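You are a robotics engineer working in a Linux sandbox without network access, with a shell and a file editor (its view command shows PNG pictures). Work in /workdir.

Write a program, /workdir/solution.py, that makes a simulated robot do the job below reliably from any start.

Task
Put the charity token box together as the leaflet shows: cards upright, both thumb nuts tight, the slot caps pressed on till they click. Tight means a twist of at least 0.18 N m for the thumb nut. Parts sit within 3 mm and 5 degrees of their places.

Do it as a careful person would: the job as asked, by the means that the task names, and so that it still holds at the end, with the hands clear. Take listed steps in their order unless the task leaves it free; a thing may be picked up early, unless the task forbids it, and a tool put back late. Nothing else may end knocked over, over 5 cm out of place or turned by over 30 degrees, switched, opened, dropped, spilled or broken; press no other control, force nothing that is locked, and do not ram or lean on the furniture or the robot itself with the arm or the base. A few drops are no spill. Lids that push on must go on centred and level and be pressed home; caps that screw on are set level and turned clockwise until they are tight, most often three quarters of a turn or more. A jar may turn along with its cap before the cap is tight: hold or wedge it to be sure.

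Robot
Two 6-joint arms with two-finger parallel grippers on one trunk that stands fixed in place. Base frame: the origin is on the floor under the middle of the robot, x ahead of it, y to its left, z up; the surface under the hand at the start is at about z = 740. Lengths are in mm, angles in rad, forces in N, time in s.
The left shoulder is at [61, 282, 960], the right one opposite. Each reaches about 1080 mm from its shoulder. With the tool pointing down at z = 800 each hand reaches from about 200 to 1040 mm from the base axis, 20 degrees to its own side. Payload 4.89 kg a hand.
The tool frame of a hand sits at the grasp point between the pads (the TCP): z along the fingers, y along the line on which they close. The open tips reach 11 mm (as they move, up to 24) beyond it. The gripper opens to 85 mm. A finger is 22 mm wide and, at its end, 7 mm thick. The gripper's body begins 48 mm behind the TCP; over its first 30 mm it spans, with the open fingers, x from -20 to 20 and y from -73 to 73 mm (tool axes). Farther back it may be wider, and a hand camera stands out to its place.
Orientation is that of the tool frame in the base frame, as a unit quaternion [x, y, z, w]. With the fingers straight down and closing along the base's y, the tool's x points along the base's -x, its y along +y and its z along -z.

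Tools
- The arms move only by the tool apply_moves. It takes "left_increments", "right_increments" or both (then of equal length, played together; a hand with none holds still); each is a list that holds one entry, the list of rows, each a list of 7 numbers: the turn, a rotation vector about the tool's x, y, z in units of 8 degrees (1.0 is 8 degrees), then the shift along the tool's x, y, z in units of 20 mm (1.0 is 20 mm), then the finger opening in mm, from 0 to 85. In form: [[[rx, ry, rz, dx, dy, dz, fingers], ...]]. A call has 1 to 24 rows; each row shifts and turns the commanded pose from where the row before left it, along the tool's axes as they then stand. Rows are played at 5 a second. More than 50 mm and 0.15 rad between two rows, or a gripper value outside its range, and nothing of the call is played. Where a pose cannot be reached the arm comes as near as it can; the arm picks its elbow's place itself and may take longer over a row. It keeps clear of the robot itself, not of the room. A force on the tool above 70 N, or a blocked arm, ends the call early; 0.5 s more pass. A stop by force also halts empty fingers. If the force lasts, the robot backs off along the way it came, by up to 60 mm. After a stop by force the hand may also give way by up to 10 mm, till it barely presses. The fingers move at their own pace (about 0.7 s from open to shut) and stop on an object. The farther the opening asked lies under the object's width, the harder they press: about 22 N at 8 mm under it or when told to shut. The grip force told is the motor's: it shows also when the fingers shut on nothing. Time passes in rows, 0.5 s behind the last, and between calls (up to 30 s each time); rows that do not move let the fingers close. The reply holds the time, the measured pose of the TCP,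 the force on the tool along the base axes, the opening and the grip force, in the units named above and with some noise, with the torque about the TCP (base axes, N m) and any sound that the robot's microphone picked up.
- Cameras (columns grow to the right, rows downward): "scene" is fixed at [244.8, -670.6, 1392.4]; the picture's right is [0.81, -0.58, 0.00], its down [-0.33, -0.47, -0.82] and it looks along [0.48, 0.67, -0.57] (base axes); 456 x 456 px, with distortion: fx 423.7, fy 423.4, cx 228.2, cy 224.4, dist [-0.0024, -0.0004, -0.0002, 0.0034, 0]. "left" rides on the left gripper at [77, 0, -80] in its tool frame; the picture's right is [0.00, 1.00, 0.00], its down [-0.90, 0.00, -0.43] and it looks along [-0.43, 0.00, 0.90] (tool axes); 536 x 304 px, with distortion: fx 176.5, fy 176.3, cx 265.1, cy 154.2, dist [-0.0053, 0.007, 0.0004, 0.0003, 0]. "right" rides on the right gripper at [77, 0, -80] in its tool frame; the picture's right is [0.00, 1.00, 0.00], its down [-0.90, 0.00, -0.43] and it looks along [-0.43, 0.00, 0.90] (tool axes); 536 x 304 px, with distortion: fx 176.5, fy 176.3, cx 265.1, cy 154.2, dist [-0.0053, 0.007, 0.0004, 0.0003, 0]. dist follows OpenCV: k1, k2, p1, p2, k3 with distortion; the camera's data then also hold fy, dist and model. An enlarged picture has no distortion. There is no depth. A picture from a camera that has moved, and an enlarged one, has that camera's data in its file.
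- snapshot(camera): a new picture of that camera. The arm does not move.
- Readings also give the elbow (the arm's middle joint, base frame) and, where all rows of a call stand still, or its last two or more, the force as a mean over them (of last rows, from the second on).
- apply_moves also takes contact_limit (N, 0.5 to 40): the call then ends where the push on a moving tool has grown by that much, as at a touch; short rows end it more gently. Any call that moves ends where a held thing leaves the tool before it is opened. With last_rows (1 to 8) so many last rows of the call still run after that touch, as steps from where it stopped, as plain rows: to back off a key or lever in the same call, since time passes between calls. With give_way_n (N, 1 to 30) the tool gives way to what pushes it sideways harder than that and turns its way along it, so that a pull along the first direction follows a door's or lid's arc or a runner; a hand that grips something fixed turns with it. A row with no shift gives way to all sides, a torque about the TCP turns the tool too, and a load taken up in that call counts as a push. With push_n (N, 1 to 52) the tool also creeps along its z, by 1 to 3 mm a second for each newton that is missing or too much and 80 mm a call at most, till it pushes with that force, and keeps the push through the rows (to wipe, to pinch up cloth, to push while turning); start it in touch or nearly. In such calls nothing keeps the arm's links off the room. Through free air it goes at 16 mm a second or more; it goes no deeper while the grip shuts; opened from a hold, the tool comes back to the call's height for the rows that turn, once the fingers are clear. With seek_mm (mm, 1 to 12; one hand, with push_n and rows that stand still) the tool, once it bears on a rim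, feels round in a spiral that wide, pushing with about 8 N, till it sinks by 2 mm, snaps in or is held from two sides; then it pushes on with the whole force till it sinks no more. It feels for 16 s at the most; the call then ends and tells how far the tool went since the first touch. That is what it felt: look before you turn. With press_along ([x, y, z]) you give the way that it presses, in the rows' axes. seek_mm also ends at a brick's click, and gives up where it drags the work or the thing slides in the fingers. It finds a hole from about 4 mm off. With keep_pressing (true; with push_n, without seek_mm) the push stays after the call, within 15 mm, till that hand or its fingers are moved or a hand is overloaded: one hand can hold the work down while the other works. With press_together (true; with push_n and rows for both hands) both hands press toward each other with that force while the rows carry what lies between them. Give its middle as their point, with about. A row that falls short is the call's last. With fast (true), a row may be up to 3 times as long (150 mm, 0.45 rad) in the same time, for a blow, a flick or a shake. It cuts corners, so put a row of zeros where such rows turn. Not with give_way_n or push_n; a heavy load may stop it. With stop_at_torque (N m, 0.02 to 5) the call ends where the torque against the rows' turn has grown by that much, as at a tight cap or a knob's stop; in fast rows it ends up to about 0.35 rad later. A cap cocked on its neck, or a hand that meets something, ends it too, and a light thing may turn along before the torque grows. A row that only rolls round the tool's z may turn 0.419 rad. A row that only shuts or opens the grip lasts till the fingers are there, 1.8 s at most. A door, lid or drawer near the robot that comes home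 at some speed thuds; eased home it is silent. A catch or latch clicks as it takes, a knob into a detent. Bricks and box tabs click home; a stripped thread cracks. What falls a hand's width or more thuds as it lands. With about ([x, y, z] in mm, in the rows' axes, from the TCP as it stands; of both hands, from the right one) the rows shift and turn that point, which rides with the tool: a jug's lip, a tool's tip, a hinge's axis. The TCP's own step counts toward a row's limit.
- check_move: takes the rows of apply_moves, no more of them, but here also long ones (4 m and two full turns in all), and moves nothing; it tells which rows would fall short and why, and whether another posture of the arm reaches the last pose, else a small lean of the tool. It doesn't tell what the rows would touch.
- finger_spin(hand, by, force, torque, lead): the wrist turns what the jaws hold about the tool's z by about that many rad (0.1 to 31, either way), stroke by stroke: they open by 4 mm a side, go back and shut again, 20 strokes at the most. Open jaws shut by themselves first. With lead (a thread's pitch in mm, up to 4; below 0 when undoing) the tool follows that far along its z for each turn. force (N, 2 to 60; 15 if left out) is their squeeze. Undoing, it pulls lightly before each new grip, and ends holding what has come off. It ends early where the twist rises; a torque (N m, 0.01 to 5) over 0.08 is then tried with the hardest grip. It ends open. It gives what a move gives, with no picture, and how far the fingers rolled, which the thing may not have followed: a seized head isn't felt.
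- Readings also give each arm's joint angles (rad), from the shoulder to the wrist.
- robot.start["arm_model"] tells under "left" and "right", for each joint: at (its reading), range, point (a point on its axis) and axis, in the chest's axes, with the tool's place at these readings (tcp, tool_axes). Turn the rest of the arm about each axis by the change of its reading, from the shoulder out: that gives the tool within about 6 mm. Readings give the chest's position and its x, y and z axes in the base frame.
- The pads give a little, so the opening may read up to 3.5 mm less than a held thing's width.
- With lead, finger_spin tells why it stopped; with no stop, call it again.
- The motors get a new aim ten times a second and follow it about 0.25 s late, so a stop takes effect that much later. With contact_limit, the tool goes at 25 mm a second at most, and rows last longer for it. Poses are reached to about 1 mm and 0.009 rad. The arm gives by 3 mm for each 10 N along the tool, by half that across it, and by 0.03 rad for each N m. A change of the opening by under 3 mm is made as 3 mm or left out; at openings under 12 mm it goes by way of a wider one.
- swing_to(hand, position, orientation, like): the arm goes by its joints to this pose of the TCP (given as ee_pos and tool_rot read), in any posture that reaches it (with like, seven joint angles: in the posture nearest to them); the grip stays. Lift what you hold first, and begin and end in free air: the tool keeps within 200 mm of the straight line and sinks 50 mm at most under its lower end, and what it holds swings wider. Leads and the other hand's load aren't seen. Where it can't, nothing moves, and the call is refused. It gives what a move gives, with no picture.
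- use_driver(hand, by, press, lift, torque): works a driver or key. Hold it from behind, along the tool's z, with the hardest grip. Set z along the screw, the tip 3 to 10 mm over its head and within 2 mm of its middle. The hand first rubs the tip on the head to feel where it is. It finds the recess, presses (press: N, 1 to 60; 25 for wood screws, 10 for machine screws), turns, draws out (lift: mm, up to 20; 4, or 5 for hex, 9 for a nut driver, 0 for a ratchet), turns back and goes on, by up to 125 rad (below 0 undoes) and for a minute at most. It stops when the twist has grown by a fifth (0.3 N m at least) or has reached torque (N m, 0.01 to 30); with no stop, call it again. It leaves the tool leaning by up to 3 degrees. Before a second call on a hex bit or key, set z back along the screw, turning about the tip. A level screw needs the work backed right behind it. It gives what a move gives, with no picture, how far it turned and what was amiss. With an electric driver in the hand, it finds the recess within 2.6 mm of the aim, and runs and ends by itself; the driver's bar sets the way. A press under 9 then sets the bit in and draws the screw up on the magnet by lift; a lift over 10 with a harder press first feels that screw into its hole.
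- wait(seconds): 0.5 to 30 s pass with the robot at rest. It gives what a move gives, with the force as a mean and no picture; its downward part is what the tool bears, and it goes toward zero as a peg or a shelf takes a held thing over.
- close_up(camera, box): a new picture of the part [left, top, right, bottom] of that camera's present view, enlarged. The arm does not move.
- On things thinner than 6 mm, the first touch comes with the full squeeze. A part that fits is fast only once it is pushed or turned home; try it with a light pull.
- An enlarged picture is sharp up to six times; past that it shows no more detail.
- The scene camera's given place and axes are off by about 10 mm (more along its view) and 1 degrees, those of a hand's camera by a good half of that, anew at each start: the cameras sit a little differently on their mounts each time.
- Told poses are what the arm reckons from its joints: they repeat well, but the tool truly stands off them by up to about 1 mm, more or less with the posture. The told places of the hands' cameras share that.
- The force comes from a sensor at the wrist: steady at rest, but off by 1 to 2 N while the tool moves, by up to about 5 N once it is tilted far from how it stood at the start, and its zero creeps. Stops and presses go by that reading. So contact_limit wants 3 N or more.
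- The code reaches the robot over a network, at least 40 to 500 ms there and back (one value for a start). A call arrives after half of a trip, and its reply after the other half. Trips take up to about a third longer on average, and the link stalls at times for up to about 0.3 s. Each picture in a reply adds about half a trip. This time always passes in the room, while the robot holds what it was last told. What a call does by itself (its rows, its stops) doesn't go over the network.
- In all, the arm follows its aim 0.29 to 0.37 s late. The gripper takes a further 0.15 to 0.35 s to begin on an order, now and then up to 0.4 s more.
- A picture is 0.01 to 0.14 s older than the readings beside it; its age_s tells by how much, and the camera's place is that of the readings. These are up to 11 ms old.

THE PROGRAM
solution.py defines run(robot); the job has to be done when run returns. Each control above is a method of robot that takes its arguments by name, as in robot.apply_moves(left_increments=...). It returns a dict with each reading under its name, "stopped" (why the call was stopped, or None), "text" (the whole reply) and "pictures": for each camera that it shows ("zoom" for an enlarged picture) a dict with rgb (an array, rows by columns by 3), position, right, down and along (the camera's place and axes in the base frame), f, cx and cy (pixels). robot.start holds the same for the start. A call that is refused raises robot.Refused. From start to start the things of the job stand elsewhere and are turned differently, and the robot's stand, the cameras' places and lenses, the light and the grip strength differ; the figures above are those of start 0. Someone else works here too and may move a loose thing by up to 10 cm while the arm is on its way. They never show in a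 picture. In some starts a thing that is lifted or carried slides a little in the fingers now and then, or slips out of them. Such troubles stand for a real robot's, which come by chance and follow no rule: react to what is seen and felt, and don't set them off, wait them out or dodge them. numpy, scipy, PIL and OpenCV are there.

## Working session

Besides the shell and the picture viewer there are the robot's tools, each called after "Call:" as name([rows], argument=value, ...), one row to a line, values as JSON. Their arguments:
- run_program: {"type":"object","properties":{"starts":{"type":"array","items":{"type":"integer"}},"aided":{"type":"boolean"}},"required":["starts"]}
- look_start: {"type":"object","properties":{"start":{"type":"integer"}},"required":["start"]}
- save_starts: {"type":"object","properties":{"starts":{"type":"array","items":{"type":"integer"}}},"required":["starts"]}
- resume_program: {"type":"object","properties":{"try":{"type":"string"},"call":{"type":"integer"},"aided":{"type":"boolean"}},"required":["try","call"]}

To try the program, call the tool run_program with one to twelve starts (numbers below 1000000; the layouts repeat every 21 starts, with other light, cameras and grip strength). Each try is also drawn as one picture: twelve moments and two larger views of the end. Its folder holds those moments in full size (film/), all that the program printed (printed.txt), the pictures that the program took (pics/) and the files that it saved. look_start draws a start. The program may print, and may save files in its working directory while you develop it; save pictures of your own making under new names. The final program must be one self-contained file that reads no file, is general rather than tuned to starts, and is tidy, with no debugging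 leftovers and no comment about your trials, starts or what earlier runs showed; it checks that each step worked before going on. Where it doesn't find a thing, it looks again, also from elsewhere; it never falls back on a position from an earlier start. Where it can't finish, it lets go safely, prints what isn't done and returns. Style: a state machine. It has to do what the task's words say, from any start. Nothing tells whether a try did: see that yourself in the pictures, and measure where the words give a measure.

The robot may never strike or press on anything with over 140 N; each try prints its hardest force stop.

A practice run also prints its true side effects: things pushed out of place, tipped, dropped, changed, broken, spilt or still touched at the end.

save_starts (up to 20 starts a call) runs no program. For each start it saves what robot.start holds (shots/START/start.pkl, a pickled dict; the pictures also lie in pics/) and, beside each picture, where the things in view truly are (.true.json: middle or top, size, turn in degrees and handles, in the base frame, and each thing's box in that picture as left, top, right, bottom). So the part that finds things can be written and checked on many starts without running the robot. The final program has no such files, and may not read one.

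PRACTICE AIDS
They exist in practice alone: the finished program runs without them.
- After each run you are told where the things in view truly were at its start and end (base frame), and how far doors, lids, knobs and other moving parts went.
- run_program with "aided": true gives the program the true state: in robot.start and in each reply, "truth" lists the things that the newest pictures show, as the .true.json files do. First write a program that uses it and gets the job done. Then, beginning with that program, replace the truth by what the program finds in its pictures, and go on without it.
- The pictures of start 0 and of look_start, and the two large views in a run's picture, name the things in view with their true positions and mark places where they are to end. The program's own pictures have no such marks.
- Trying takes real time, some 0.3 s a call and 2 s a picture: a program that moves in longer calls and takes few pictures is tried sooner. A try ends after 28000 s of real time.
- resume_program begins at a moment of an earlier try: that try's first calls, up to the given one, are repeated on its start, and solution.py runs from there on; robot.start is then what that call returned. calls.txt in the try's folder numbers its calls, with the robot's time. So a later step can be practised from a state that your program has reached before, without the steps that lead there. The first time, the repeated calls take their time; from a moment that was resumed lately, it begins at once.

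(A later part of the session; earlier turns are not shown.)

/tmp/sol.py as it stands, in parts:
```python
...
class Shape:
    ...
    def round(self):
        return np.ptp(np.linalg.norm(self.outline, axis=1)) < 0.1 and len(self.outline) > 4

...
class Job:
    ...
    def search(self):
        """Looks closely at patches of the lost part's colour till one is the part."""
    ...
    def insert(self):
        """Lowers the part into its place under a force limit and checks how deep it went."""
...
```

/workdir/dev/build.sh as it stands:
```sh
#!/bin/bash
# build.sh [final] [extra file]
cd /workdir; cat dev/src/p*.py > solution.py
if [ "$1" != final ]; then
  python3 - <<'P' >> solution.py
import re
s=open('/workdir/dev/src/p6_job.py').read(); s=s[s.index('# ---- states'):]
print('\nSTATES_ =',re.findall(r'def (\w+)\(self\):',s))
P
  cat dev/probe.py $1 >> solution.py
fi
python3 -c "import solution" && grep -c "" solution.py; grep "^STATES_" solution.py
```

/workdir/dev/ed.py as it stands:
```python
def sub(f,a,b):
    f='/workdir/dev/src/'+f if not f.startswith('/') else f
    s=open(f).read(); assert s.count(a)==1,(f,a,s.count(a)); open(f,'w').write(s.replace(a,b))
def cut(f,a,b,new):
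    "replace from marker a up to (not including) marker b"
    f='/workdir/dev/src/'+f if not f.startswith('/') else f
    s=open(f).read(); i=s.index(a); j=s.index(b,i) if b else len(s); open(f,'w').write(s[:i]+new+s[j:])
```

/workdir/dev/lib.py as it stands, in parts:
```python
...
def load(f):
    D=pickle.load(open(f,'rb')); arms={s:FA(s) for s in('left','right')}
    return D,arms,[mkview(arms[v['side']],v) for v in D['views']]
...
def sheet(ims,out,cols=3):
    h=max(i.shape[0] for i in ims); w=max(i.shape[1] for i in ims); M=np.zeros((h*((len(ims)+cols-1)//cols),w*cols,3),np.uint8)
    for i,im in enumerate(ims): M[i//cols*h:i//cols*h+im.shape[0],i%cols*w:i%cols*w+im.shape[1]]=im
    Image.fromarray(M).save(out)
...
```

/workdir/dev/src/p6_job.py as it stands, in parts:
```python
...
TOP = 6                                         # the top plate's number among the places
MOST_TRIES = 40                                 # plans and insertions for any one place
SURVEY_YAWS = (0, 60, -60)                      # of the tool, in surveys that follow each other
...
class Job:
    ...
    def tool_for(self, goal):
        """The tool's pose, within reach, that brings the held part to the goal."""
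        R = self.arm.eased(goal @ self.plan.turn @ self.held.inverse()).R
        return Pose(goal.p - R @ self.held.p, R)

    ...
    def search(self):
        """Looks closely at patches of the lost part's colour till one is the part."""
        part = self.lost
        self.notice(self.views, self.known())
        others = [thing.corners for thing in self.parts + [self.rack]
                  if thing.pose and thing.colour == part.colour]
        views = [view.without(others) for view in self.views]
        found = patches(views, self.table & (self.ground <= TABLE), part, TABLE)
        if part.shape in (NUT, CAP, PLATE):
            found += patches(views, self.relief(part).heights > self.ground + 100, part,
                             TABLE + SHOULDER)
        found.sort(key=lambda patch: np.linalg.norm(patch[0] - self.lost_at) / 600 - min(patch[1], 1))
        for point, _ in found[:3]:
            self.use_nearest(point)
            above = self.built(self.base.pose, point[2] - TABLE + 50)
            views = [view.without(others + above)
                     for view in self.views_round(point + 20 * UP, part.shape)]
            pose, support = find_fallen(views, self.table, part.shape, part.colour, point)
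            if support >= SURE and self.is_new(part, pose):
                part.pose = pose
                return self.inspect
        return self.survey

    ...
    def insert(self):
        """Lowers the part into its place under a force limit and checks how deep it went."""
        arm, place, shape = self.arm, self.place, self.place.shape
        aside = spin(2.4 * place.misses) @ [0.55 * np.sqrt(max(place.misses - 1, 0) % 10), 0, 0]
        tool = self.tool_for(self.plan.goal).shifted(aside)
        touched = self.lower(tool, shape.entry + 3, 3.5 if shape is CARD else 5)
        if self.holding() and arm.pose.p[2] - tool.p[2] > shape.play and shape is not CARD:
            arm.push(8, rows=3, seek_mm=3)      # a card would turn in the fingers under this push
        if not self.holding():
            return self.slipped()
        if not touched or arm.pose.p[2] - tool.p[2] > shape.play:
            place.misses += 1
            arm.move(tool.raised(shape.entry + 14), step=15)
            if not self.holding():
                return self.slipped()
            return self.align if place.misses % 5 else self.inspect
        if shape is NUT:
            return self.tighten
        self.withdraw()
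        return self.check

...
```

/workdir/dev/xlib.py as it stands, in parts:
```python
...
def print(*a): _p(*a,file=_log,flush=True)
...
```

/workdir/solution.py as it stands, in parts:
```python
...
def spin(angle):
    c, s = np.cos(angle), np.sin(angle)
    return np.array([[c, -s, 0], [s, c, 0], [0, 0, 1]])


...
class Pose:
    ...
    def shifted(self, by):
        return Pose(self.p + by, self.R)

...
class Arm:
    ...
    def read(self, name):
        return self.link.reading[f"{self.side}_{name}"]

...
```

```bash
cd /workdir; python3 - <<'E'
import glob,re,collections,numpy as np
H=collections.defaultdict(collections.Counter); big=[]
for f in sorted(glob.glob('/workdir/runs/0[12]*/log.txt')):
    if f.split('/')[-2][:3] not in('019','020','021','023','024'): continue
    cur=None; C=collections.Counter()
    for l in open(f):
        m=re.match(r'== (.*?) from',l)
        if m: cur=m.group(1)
        if l.startswith('  [insert]'): C[cur]+=1
        if l.startswith('  [reverse'): break
    for k,v in C.items():
        H['tube' if k.startswith('tube') else k.split()[-1]][v]+=1
        if v>=3: big.append((f.split('/')[-2],k,v))
for k in H: print(k,sorted(H[k].items()))
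print(big)
E
awk '/== red card/{f=1} /== top plate/{f=0} f' runs/024_start58/log.txt | grep -v "SHORT\|fit " | cut -c1-250 | head -90
```

```text
card [(1, 108), (2, 17), (3, 3), (5, 1), (7, 2), (9, 1), (20, 1), (21, 1), (27, 1), (29, 4)]
tube [(1, 124), (2, 2)]
plate [(1, 39), (2, 1), (12, 1)]
nut [(1, 78)]
cap [(1, 102), (2, 1)]
[('019_start0', 'red card', 29), ('019_start1', 'yellow card', 29), ('019_start10', 'red card', 29), ('019_start26', 'blue card', 3), ('019_start26', 'red card', 27), ('019_start4', 'blue card', 7), ('019_start8', 'blue card', 3), ('019_start8', 'yellow card', 29), ('020_start10', 'red card', 21), ('020_start16', 'red card', 9), ('020_start6', 'top plate', 12), ('021_start8', 'yellow card', 3), ('021_start8', 'red card', 5), ('023_start15', 'red card', 20), ('024_start120', 'blue card', 7)]
== red card from [ 821.   -178.98  745.  ] left lean 45/45 w 4 cost 60 cpu 0.0
  [locate] #83 t=144.9
  [pick] #87 t=153.8
    #91 apply_moves t=161.2 ['contact_limit'] p=[813.6, -183.0, 794.2] F=[-1.9, 1.7, -1.4] T=[-0.18, -0.32, -0.21] op=22.0 
  [carry] #92 t=162.6
    route 41 rows, heights [17, 41, 41, 41, 43, 45, 46, 47, 46, 44, 43, 49, 52, 53] cpu 0.2
    #93 apply_moves t=165.0 [] p=[785.6, -180.0, 832.2] F=[-1.3, 1.6, -1.6] T=[-0.19, -0.27, -0.17] op=0.0 stopped in row 7 (left hand): the held thing left the tool; the commanded pose is now the measured one
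  [scan] #94 t=166.4
  [search] #101 t=184.3
    TRUTH CARD red [('blue', [739.0, 76.0, 783.0], 92.0, 0), ('yell', [741.0, 8.0, 783.0], 92.0, 0), ('red ', [812.0, -183.0, 770.0], 9.0, 0)]
    MOVED PLATE white [951.29 156.44 740.02] -> [940.33 224.14 740.  ] tilt 0 TRUE-est=[ 11.7 -70.1  -0. ] yaw4.2 tilt0
    patches []
  [survey] #101 t=184.3
  [search] #119 t=213.0
    TRUTH CARD red [('blue', [739.0, 76.0, 783.0], 92.0, 0), ('yell', [741.0, 8.0, 783.0], 92.0, 0), ('red ', [812.0, -183.0, 770.0], 9.0, 0)]
    patches [([812.0, -180.0, 740.0], 0.48)]
    FALLEN CARD red #125 near [ 811.6  -180.08  740.  ] sup=0.71 mid=[ 812.13 -181.21  769.83] tilt 0 cpu 0.5 TRUE-est=[-0.1 -1.8  0.2] yaw0.3 tilt0
  [inspect] #125 t=227.3
== red card from [ 812.24 -181.1   744.83] right lean 30/30 w 4 cost 43 cpu 0.0
  [locate] #132 t=242.7
  [pick] #135 t=248.5
    #139 apply_moves t=256.0 ['contact_limit'] p=[807.0, -182.5, 795.1] F=[0.4, 0.1, -0.3] T=[-0.03, 0.07, 0.0] op=22.0 
  [carry] #140 t=257.4
    route 20 rows, heights [19, 62, 50, 49, 49, 50, 53] cpu 0.1
  [align] #141 t=262.3
  [insert] #143 t=262.3
    #146 apply_moves t=267.8 ['contact_limit'] p=[744.1, -53.4, 808.0] F=[0.4, 0.2, 1.7] T=[-0.05, 0.06, -0.05] op=4.0 stopped in row 9 (right hand): TOUCH
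  [check] #148 t=270.6
== tube behind the red card from [690.16 372.82 740.01] left lean 0/0 w 50 cost 7 cpu 1.5
  [locate] #150 t=272.6
  [pick] #155 t=284.2
    #159 apply_moves t=290.4 ['contact_limit'] p=[690.4, 372.6, 830.8] F=[-0.2, 0.1, 0.5] T=[-0.01, -0.04, 0.03] op=67.9 
  [carry] #160 t=292.0
    route 37 rows, heights [13, 55, 97, 127, 127, 52, 52, 52, 52, 52, 52, 52, 45] cpu 0.2
    #161 apply_moves t=294.8 [] p=[727.1, 354.4, 957.4] F=[-0.3, 0.0, 0.0] T=[-0.01, -0.06, 0.0] op=38.1 stopped in row 9 (left hand): the held thing left the tool; the commanded pose is now the measured one
  [scan] #162 t=296.0
  [search] #168 t=308.4
    TRUTH TUBE clear [('toke', [646.0, 159.0, 791.0], -60.0, 0), ('toke', [680.0, 286.0, 765.0], 173.0, 90), ('toke', [738.0, 289.0, 791.0], 93.0, 0)]
    MOVED PLATE white [940.33 224.14 740.  ] -> [953.23 154.55 740.  ] tilt 0 TRUE-est=[-1.2 -0.6 -0. ] yaw0.6 tilt0
    patches [([590.0, 121.0, 740.0], 0.26), ([682.0, 283.0, 740.0], 1.65), ([568.0, 428.0, 740.0], 0.28), ([595.0, 647.0, 740.0], 0.22), ([711.0, 655.0, 740.0], 0.22)]
    FALLEN TUBE clear #175 near [681.85 282.88 740.  ] sup=0.92 mid=[680.3  285.71 764.98] tilt 90 cpu 1.1 TRUE-est=[-0.3  0.3  0. ] yaw-0.0 tilt90
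  [inspect] #175 t=326.9
== tube behind the red card from [646.37 159.78 740.  ] left lean 0/0 w 50 cost 7 cpu 1.2
  [locate] #182 t=343.6
  [pick] #185 t=349.9
    #189 apply_moves t=356.1 ['contact_limit'] p=[646.5, 159.5, 831.2] F=[-0.1, -0.1, 0.5] T=[0.01, -0.03, 0.02] op=68.5 
  [carry] #190 t=357.7
    route 18 rows, heights [12, 25, 25, 92, 92, 92] cpu 0.1
    #191 apply_moves t=361.0 [] p=[716.9, -12.1, 923.7] F=[-0.5, 0.1, 0.5] T=[-0.02, -0.09, 0.01] op=38.4 stopped in row 13 (left hand): the held thing left the tool; the commanded pose is now the measured one
  [scan] #192 t=362.1
  [search] #198 t=374.4
    TRUTH TUBE clear [('toke', [596.0, 92.0, 765.0], 2.0, 90), ('toke', [680.0, 286.0, 765.0], 173.0, 90), ('toke', [738.0, 289.0, 791.0], 93.0, 0)]
    patches [([597.0, 108.0, 740.0], 1.35)]
    FALLEN TUBE clear #205 near [597.   108.29 740.  ] sup=0.97 mid=[596.96  92.18 765.  ] tilt 90 cpu 1.2 TRUE-est=[-1.  -0.2  0. ] yaw0.0 tilt90
  [inspect] #205 t=391.8
== tube behind the red card from [739.15 290.61 740.01] left lean 0/0 w 50 cost 7 cpu 1.1
  [locate] #212 t=408.7
  [pick] #215 t=413.9
    #219 apply_moves t=420.3 ['contact_limit'] p=[738.8, 288.9, 830.8] F=[-0.3, 0.0, 0.9] T=[0.0, -0.04, 0.03] op=68.5 
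  [carry] #220 t=421.9
    route 29 rows, heights [15, 59, 52, 52, 52, 52, 52, 52, 52, 52] cpu 0.2
  [align] #222 t=429.5
  [insert] #224 t=429.5
    #227 apply_moves t=435.2 ['contact_limit'] p=[807.2, -56.9, 849.1] F=[0.0, -0.3, 1.8] T=[-0.01, -0.05, 0.01] op=49.9 stopped in row 9 (left hand): TOUCH
  [check] #229 t=438.2
== RELAY TUBE clear to [660. -20.] tilt 0 from [598.56  40.9  765.  ] left lean 60/30 w 50 cost 51 cpu 1.5
  [locate] #231 t=439.6
  [pick] #234 t=445.4
    #238 apply_moves t=453.8 ['contact_limit'] p=[594.3, 136.1, 767.5] F=[-4.4, 2.4, 1.4] T=[0.01, -0.24, 0.56] op=67.9 
  [carry] #239 t=455.4
    route 23 rows, heights [11, 47, 31, 31, 29, 27, 25, 27] cpu 0.1
    #240 apply_moves t=459.1 [] p=[682.7, 74.7, 852.2] F=[-3.3, 2.4, 0.1] T=[-0.26, -0.31, 0.18] op=38.1 stopped in row 14 (left hand): the held thing left the tool; the commanded pose is now the measured one
  [scan] #241 t=460.3
  [search] #247 t=473.9
    TRUTH TUBE clear [('toke', [654.0, 65.0, 765.0], -8.0, 90), ('toke', [680.0, 286.0, 765.0], 173.0, 90), ('toke', [806.0, -56.0, 809.0], 44.0, 0)]
    patches [([837.0, -208.0, 740.0], 0.33), ([654.0, 65.0, 740.0], 1.56)]
    FALLEN TUBE clear #254 near [653.95  65.35 740.  ] sup=1.00 mid=[654.44  65.77 764.96] tilt 90 cpu 1.1 TRUE-est=[-0.4 -0.8  0. ] yaw-0.0 tilt90
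  [inspect] #254 t=491.1
== RELAY TUBE clear to [660. -60.] tilt 0 from [686.45 338.1  764.99] left lean 45/45 w 50 cost 52 cpu 1.3
  [locate] #261 t=507.3
  [pick] #265 t=516.2
    #269 apply_moves t=524.0 ['contact_limit'] p=[679.3, 284.3, 776.9] F=[1.3, -1.0, -0.9] T=[0.15, 0.08, 0.19] op=67.9 
  [carry] #270 t=526.0
    route 22 rows, heights [14, 28, 38, 49, 75, 75, 70, 18] cpu 0.1
  [set_down] #271 t=531.4
    #275 apply_moves t=536.0 ['contact_limit'] p=[650.1, -54.7, 793.4] F=[-3.5, 2.1, -0.7] T=[-0.28, -0.35, -0.02] op=49.6 stopped in row 7 (left hand): TOUCH
== tube behind the yellow card from [660.26 -60.07 740.  ] right lean 0/0 w 50 cost 8 cpu 0.9
  [locate] #277 t=539.8
  [pick] #281 t=548.1
    #285 apply_moves t=554.5 ['contact_limit'] p=[660.7, -58.3, 831.1] F=[-0.1, 0.0, 0.2] T=[-0.01, -0.03, 0.02] op=67.9 
```

```bash
cd /workdir; python3 - <<'E'
import glob,re,collections,numpy as np
for f in sorted(glob.glob('/workdir/runs/0[12]*/log.txt')):
    if f.split('/')[-2][:3] not in('020','021','022','023','024'): continue
    cur=None; C=collections.defaultdict(list); st=None; info={}
    for l in open(f):
        m=re.match(r'== (.*?) from.*\] (\w+ lean \S+ w \S+)',l)
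        if m: cur=m.group(1); info[cur]=m.group(2)
        m=re.match(r'  \[(\w+)\]',l)
        if m: st=m.group(1)
        m=re.search(r"contact_limit'\] p=(\[.*?\]) F=(\[.*?\]).*row (\d+)",l)
        if m and st=='insert' and 'card' in cur and not cur.startswith('tube'): C[cur].append(eval(m.group(1)))
    for k,v in C.items():
        if len(v)>=2: print(f.split('/')[-2],k,info[k],(np.array(v[:-1])-v[-1]).round(1).tolist()[:9])
E
```

```text
020_start10 red card left lean 20/20 w 4 [[-0.3, 1.4, 9.9], [0.4, 1.0, 10.0], [0.0, 2.6, 9.0], [0.1, 5.2, 9.0], [-0.8, 3.5, 10.0], [1.6, 1.4, 10.6], [0.8, 1.6, 10.4], [0.0, 0.2, 9.7], [1.9, 2.8, 10.8]]
020_start12 blue card right lean 0/0 w 4 [[0.5, -0.8, 8.6]]
020_start16 yellow card right lean 0/0 w 4 [[0.3, 0.1, 9.2]]
020_start16 red card left lean 40/40 w 4 [[-0.6, -1.2, 8.9], [-0.5, -0.4, 8.6], [-0.6, -1.1, 8.6], [-0.7, 1.1, 8.1], [-1.1, -0.3, 8.6], [-0.1, -0.9, 8.6], [-1.8, 0.4, 10.1], [-1.1, -2.6, 9.6]]
020_start3 yellow card right lean 0/0 w 4 [[0.1, -0.3, 8.7]]
020_start6 blue card right lean 0/0 w 4 [[0.3, 0.2, 8.5]]
020_start8 blue card right lean 15/15 w 4 [[0.4, 0.0, 8.6]]
021_start11 blue card right lean 0/0 w 4 [[-0.3, 0.1, 8.8]]
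021_start15 red card right lean 35/35 w 50 [[-0.1, 0.1, 8.4]]
021_start2 red card right lean 5/5 w 4 [[-0.4, -1.0, 9.0]]
021_start8 yellow card right lean 0/0 w 4 [[-0.2, 1.1, 8.9], [0.7, 0.6, 9.1]]
021_start8 red card right lean 0/0 w 4 [[0.5, -0.7, 9.1], [0.9, -0.6, 9.2], [0.6, -0.9, 9.4], [0.7, 0.6, 9.2]]
022_start0 yellow card right lean 5/5 w 4 [[0.2, 1.3, 8.6], [1.0, 0.5, 9.2], [0.3, 0.3, 8.8], [0.9, 0.8, 9.3]]
022_start13 blue card left lean 44/35 w 50 [[18.6, 0.9, 4.0], [-1.3, 0.7, 8.1], [-0.7, -0.1, 8.1]]
022_start13 red card left lean 48/35 w 50 [[17.3, -1.3, 5.2], [-1.7, -0.1, 9.9], [-1.7, -0.9, 9.8], [-2.0, -1.5, 9.9]]
022_start17 blue card right lean 0/0 w 4 [[0.3, 0.3, 0.4]]
022_start17 red card right lean 0/0 w 4 [[0.4, -0.4, 9.2], [0.0, 0.1, 8.9]]
022_start4 yellow card right lean 48/35 w 50 [[18.6, -0.8, 13.7], [18.5, -0.6, 4.7], [0.4, -0.6, 8.3], [0.3, -0.9, 8.5]]
022_start4 red card right lean 0/0 w 4 [[0.6, -1.0, 9.1]]
022_start9 blue card left lean 35/55 w 50 [[22.3, -1.4, 13.1], [4.3, 0.9, 17.2], [4.0, 0.5, 17.4], [3.8, 0.6, 17.2], [5.2, 1.0, 17.0], [3.7, 0.1, 17.5], [4.3, 0.9, 7.9], [1.9, 0.5, 11.3], [0.0, 3.4, 10.0]]
023_start15 red card right lean 35/35 w 50 [[1.7, -1.8, 9.8], [1.2, -2.7, 9.7], [0.8, -2.2, 9.2], [0.9, -1.9, 9.3], [0.0, -1.3, 9.6], [1.9, -2.9, 10.2], [0.8, -1.0, 8.6], [-0.1, -3.1, 9.8], [2.3, -1.5, 10.0]]
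023_start36 red card right lean 45/45 w 50 [[1.1, 0.4, 8.5]]
023_start5 blue card left lean 10/10 w 4 [[1.5, 0.0, 9.3]]
023_start57 blue card right lean 0/0 w 4 [[0.6, 0.2, 8.6]]
023_start9 red card right lean 15/15 w 4 [[0.0, -0.3, 8.9]]
024_start120 blue card right lean 0/0 w 4 [[0.6, -1.9, 8.4], [0.4, -1.9, 9.1], [0.6, -1.7, 9.1], [1.3, -1.9, 8.9], [-0.4, -1.9, 8.4], [1.3, -1.9, 9.0]]
024_start99 blue card right lean 0/0 w 4 [[0.8, -0.2, 9.0]]
024_start99 red card right lean 0/0 w 4 [[0.3, -0.1, 8.5]]
```

```bash
cd /workdir; grep -n "\[inspect\]" runs/024_start99/log.txt | tail -1; ls runs/024_start99/film | head -20; tail -22 runs/024_start99/log.txt | cut -c1-170
```

```text
351:  [inspect] #368 t=992.6
00_0s.png
01_24s.png
02_62s.png
03_97s.png
04_127s.png
05_182s.png
06_231s.png
07_326s.png
08_410s.png
09_590s.png
10_948s.png
11_1011s.png
    fit SOCKETS green #374 sup=0.99 at=[885.75 -27.66 740.  ] d=[-0.01 -0.01 -0.  ] r=[-0.   -0.   -0.01] TRUE-est=[-0.8 -0.3 -0.5] yaw0.3 tilt0
    fit SOCKETS green #374 sup=0.09 at=[830.41 -22.39 740.  ] d=[-13.59   3.61  -0.  ] r=[-0.    0.    0.67] TRUE-est=[54.6 -5.6 -0.5] yaw0.3 tilt0
    fit SOCKETS green #374 sup=0.03 at=[834.1  -22.89 740.  ] d=[ 3.69 -0.49 -0.  ] r=[-0.   -0.   -0.46] TRUE-est=[50.9 -5.1 -0.5] yaw0.8 tilt0
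    fit SOCKETS green #374 sup=0.03 at=[837.66  58.03 740.  ] d=[-14.34   0.03  -0.  ] r=[ 0.   -0.   -0.82] TRUE-est=[ 47.3 -86.   -0.5] yaw1.8 tilt0
    fit SOCKETS green #374 sup=0.02 at=[838.77  57.9  740.  ] d=[ 1.11 -0.14  0.  ] r=[-0.    0.    0.27] TRUE-est=[ 46.2 -85.9  -0.5] yaw1.6 tilt0
    fit CAP red #374 sup=0.99 at=[897.46 -98.14 861.68] d=[ 1.1   0.14 -0.82] r=[-0.53  0.2  -0.01] TRUE-est=[-0.5 -0.8  0.8] yaw0.0 tilt0
    fit CAP yellow #374 sup=1.00 at=[903.6  -30.48 861.65] d=[ 1.17  0.03 -0.85] r=[-1.06  0.64  0.14] TRUE-est=[-0.8 -0.4  0.8] yaw0.0 tilt0
    fit CAP blue #374 sup=1.00 at=[910.01  37.33 861.97] d=[ 1.05  0.17 -0.53] r=[ 0.14  0.42 -0.02] TRUE-est=[ 0.  -0.3  0.5] yaw0.0 tilt0
    fit NUT black #374 sup=0.94 at=[ 890.99 -164.2   867.4 ] d=[ 0.47 -0.22 -0.6 ] r=[-0.58  0.39  0.01] TRUE-est=[-0.1  0.3  0.1] yaw-0.0 tilt0
    fit NUT black #374 sup=0.96 at=[915.5  104.83 868.5 ] d=[ 0.33 -0.58  0.5 ] r=[0.24 0.05 0.04] TRUE-est=[-0.5 -0.8 -1. ] yaw-0.0 tilt0
    fit CARD red #374 sup=0.97 at=[834.63 -91.71 758.27] d=[ 0.48 -1.01  0.47] r=[-0.87 -0.18 -1.13] TRUE-est=[-0.  -1.3 -0.3] yaw-0.6 tilt0
    fit CARD red #374 sup=0.41 at=[834.82 -91.69 757.47] d=[ 0.44 -0.87 -0.18] r=[-0.2  -0.29 -1.02] TRUE-est=[ 4.4 -1.8  0.9] yaw-0.7 tilt0
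    fit CARD red #374 sup=0.43 at=[834.15 -91.89 758.97] d=[ 0.7  -1.66  0.9 ] r=[-0.37  0.29 -0.43] TRUE-est=[-3.6 -0.6 -0.6] yaw-1.2 tilt0
    fit CARD yellow #374 sup=0.95 at=[841.02 -24.39 759.48] d=[ 0.86 -0.85  1.68] r=[0.04 0.2  0.36] TRUE-est=[ 0.  -0.5 -1.5] yaw-0.1 tilt0
    fit CARD yellow #374 sup=0.51 at=[841.16 -24.42 758.92] d=[ 0.88 -0.49  1.23] r=[-4.43 -0.41  0.19] TRUE-est=[ 2.2 -1.  -0.8] yaw0.2 tilt0
    fit CARD yellow #374 sup=0.36 at=[839.79 -24.2  758.5 ] d=[ 0.79 -2.18  0.32] r=[-0.45  0.23  0.53] TRUE-est=[-3.3 -0.3 -0.1] yaw-0.2 tilt0
    fit CARD blue #374 sup=0.95 at=[847.39  44.74 758.83] d=[-0.56 -0.86  1.03] r=[-0.34  0.32  0.06] TRUE-est=[ 0.5 -0.6 -0.8] yaw0.2 tilt0
    fit CARD blue #374 sup=0.42 at=[847.48  44.34 757.91] d=[-0.17 -0.71  0.24] r=[-0.25 -0.07  0.27] TRUE-est=[ 4.7 -0.8  0.4] yaw0.0 tilt0
    fit CARD blue #374 sup=0.40 at=[846.89  44.52 759.04] d=[-0.3  -1.53  0.99] r=[-0.47  0.13  0.26] TRUE-est=[-3.4 -0.  -0.6] yaw0.0 tilt0
  [finish] #374 t=1005.6
END t=1010.9 calls=375 views=113 real=2236 cpu=27 undone=[]
COST {'apply_moves': [251, 942, 650], 'close_up': [113, 233, 0], 'apply_moves+seek_mm': [2, 52, 11], 'finger_spin': [6, 967, 357], 'apply_moves+right_increments': [3, 22,
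```

View /workdir/runs/024_start99/film.png

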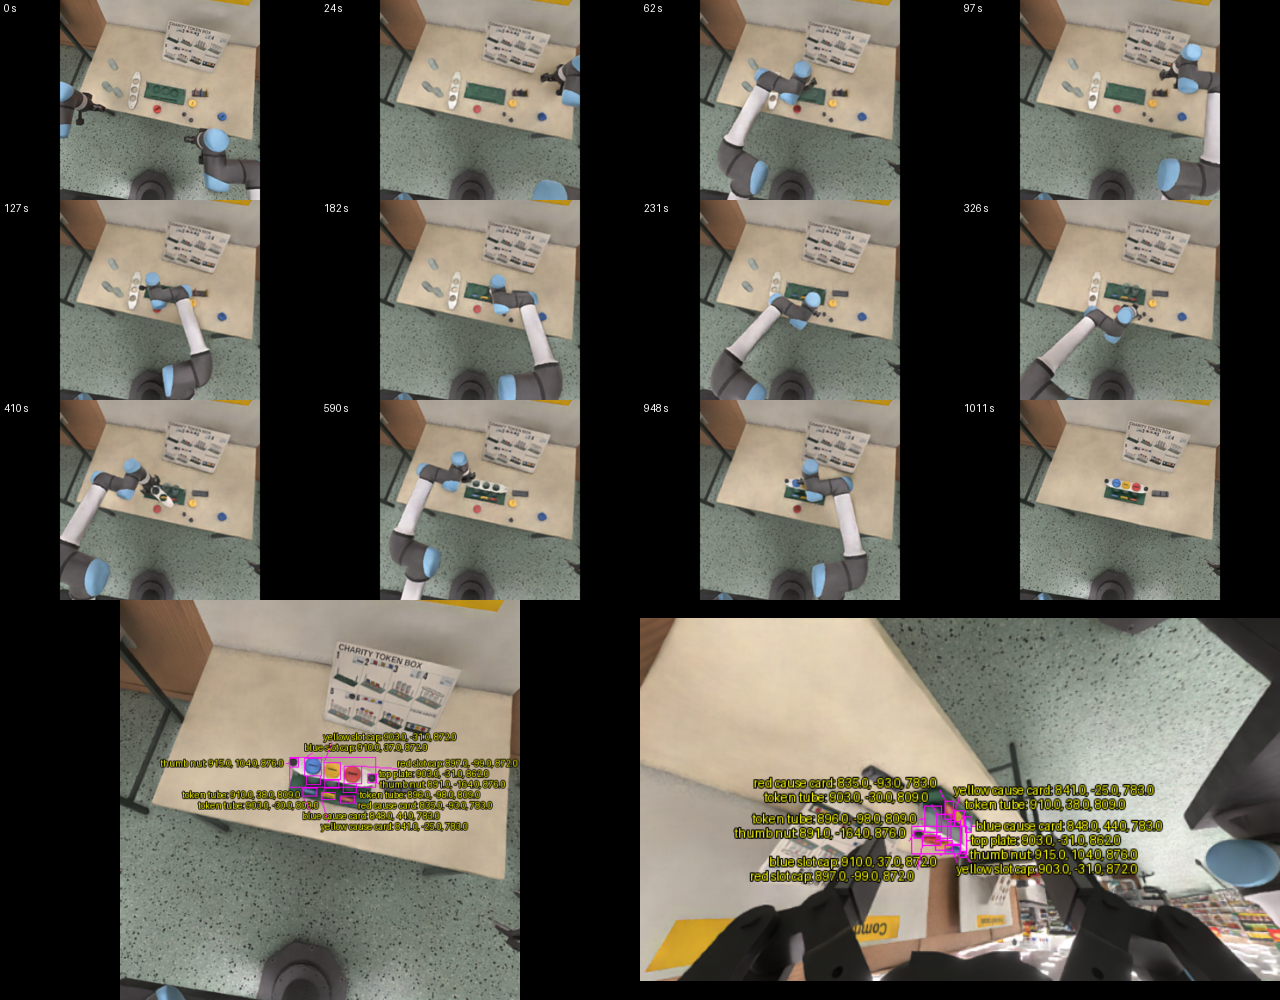

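```bash
cd /workdir; cat dev/v2.py | head -20; python3 dev/v2.py 024_start99 370 372 374; ls runs/024_start99/pics | tail -5
```

```text
# v2.py run n:x0,y0,x1,y1 ... : crops with the first fit of each shape drawn
import sys; sys.path.insert(0,'/workdir/dev')
from lib import *
D=pickle.load(open(f'runs/{sys.argv[1]}/data.pkl','rb')); arms={s:FA(s) for s in('left','right')}
for s,(p,R) in D['mounts'].items(): arms[s].mount=Pose(p,R)
ims=[]
for a in sys.argv[2:]:
    n,*box=a.split(':'); i=[k for k,v in enumerate(D['views']) if v['n']==int(n)][0]; v=mkview(arms[D['views'][i]['side']],D['views'][i])
    items={}
    for f in D['fits']:
        if i in f['views']: items.setdefault(f['shape'],(getattr(sol,f['shape']),f['colour'],Pose(*f['guess'])))
    if box:
        x0,y0,x1,y1=map(int,box[0].split(',')); k=int(536/(x1-x0)); ims.append(draw(v,items.values(),k)[y0*k:y1*k,x0*k:x1*k])
    else: ims.append(draw(v,items.values()))
sheet(ims,'view/v.png',3 if len(ims)>4 else 2)
418_zoom.png
421_zoom.json
421_zoom.png
423_zoom.json
423_zoom.png
```

View /workdir/view/v.png

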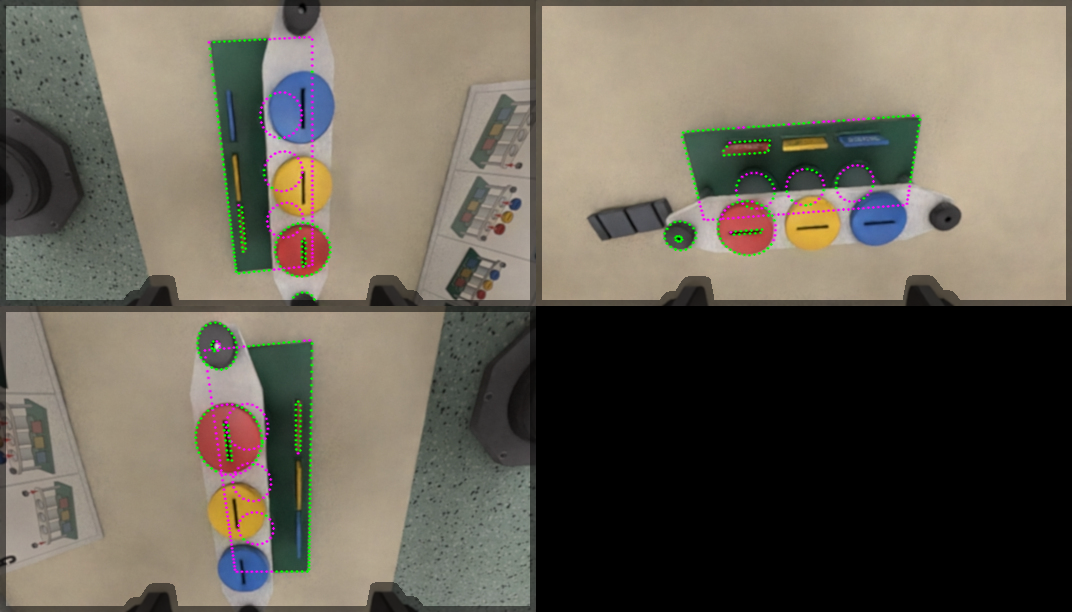

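```bash
cd /workdir; python3 - <<'E'
import sys; sys.path.insert(0,'/workdir/dev')
from lib import *
ims=[]
for r in ('024_start99','024_start58'):
    D=pickle.load(open(f'runs/{r}/data.pkl','rb'))
    V=[v for v in D['views'] if v['state']=='locate' and abs(v['pos'][0]-530)<15]
    for v in (V[-1],V[5]):
        im=cv2.imdecode(v['pic']['rgb'],1); ims.append(im)
sheet(ims,'view/v.png',2)
E
```

```text
(no output)
```

View /workdir/view/v.png

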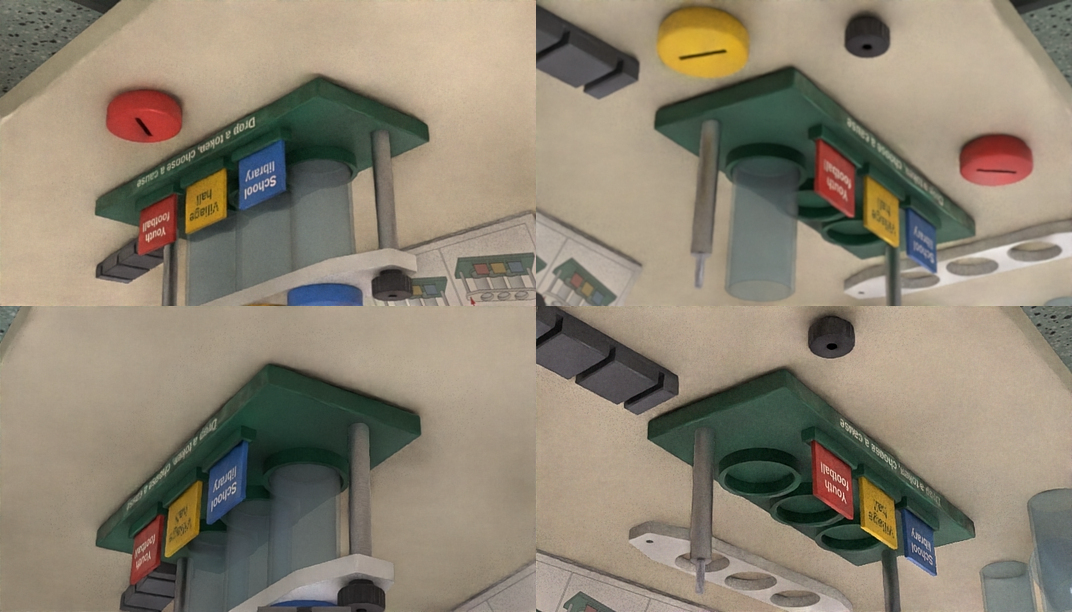

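```bash
cd /workdir; python3 - <<'E'
import sys; sys.path.insert(0,'/workdir/dev')
from lib import *
import glob
seen={}
for d in sorted(glob.glob('runs/0[12]*'),reverse=True):
    n=int(d.split('start')[1])
    f=glob.glob(d+'/film/00_*')
    if f and n not in seen: seen[n]=f[0]
print(sorted(seen))
ims=[]
for n in sorted(seen):
    im=cv2.imread(seen[n])[...,::-1]; h,w=im.shape[:2]
    c=np.ascontiguousarray(im[int(.03*h):int(.45*h),int(.35*w):int(.95*w)]); c=cv2.resize(c,(280,196),interpolation=cv2.INTER_CUBIC); cv2.putText(c,str(n),(3,15),0,.5,(255,0,0),1); ims.append(c)
print(h,w)
sheet(ims,'view/v.png',7)
E
```

```text
[0, 1, 2, 3, 4, 5, 6, 7, 8, 9, 10, 11, 12, 13, 14, 15, 16, 17, 18, 19, 21, 23, 26, 27, 33, 35, 36, 37, 44, 49, 50, 54, 57, 58, 61, 78, 99, 120]
400 640
```

View /workdir/view/v.png

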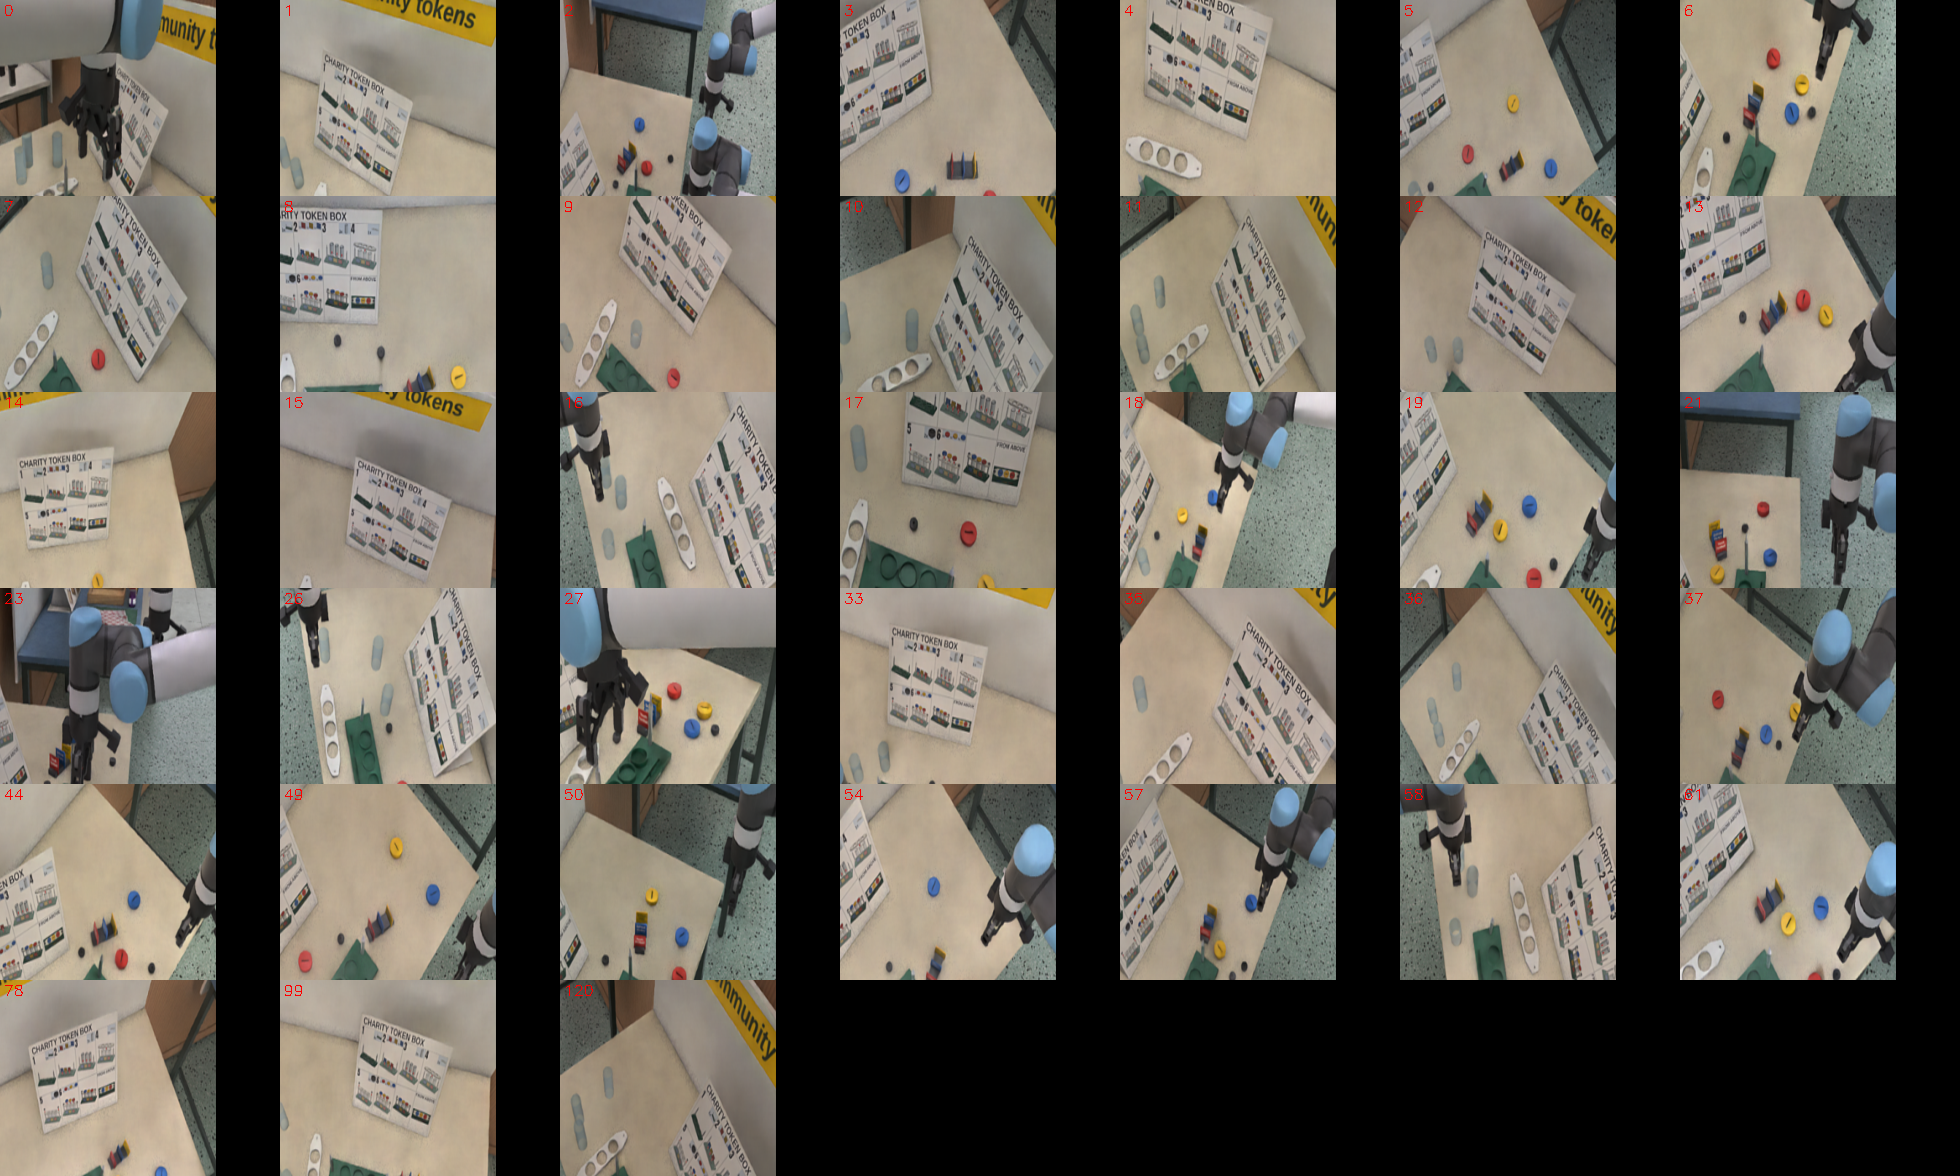

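```bash
cd /workdir/dev; python3 - <<'E'
from ed import *
sub('p6_job.py','''        aside = spin(2.4 * place.misses) @ [0.55 * np.sqrt(max(place.misses - 1, 0) % 10), 0, 0]
        tool = self.tool_for(self.plan.goal).shifted(aside)
''','''        spiral = spin(2.4 * place.misses) @ [0.55 * np.sqrt(max(place.misses - 1, 0) % 16), 0, 0]
        tool = self.tool_for(self.plan.goal).shifted(spiral)
''')
sub('p6_job.py','MOST_TRIES = 40 ','MOST_TRIES = 60 ')
sub('p6_job.py','''        found.sort(key=lambda patch: np.linalg.norm(patch[0] - self.lost_at) / 600 - min(patch[1], 1))
''','''        found.sort(key=lambda hit: np.linalg.norm(hit[0] - self.lost_at) / 600 - min(hit[1], 1))
''')
E
./build.sh final; cd ..; awk 'length>100{print FILENAME": "FNR": "length}' solution.py; python3 -m pyflakes solution.py 2>&1 | head; grep -n "truth\|open(\|pickle\|print(" solution.py; python3 - <<'E'
import re,ast
s=open('/workdir/solution.py').read(); t=ast.parse(s)
names=[n.name for n in ast.walk(t) if isinstance(n,(ast.FunctionDef,ast.ClassDef))]+[x.id for n in t.body if isinstance(n,ast.Assign) for x in ast.walk(n.targets[0]) if isinstance(x,ast.Name)]
print([n for n in set(names) if len(re.findall(r'\b'+n+r'\b',s))<2])
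E
rm -rf dev/src_v5; cp -r dev/src dev/src_v5; md5sum solution.py
```

```text
1689
python3.13: No module named pyflakes
708:def footprint(views, colour, heights):
721:    bare = np.uint8(footprint(views, "table", [TABLE])[0] > 0.6)
733:    hits, seen = footprint(views, colour, TABLE + np.array([low, shape.rest + 0.9 * shape.height]))
821:    hits = footprint(views, part.colour, [height + 10])[0] * where
1119:                print("Can't go on:", trouble)
1122:        print(f"Not done: {'; '.join(faults)}." if faults else "The token box is put together.")
1186:        paper = np.uint8(footprint(self.views, "white", [TABLE + 10])[0] > 0.6)
['__call__', '__matmul__']
e985dda5986337cc3a779d1d34032cab  solution.py
```

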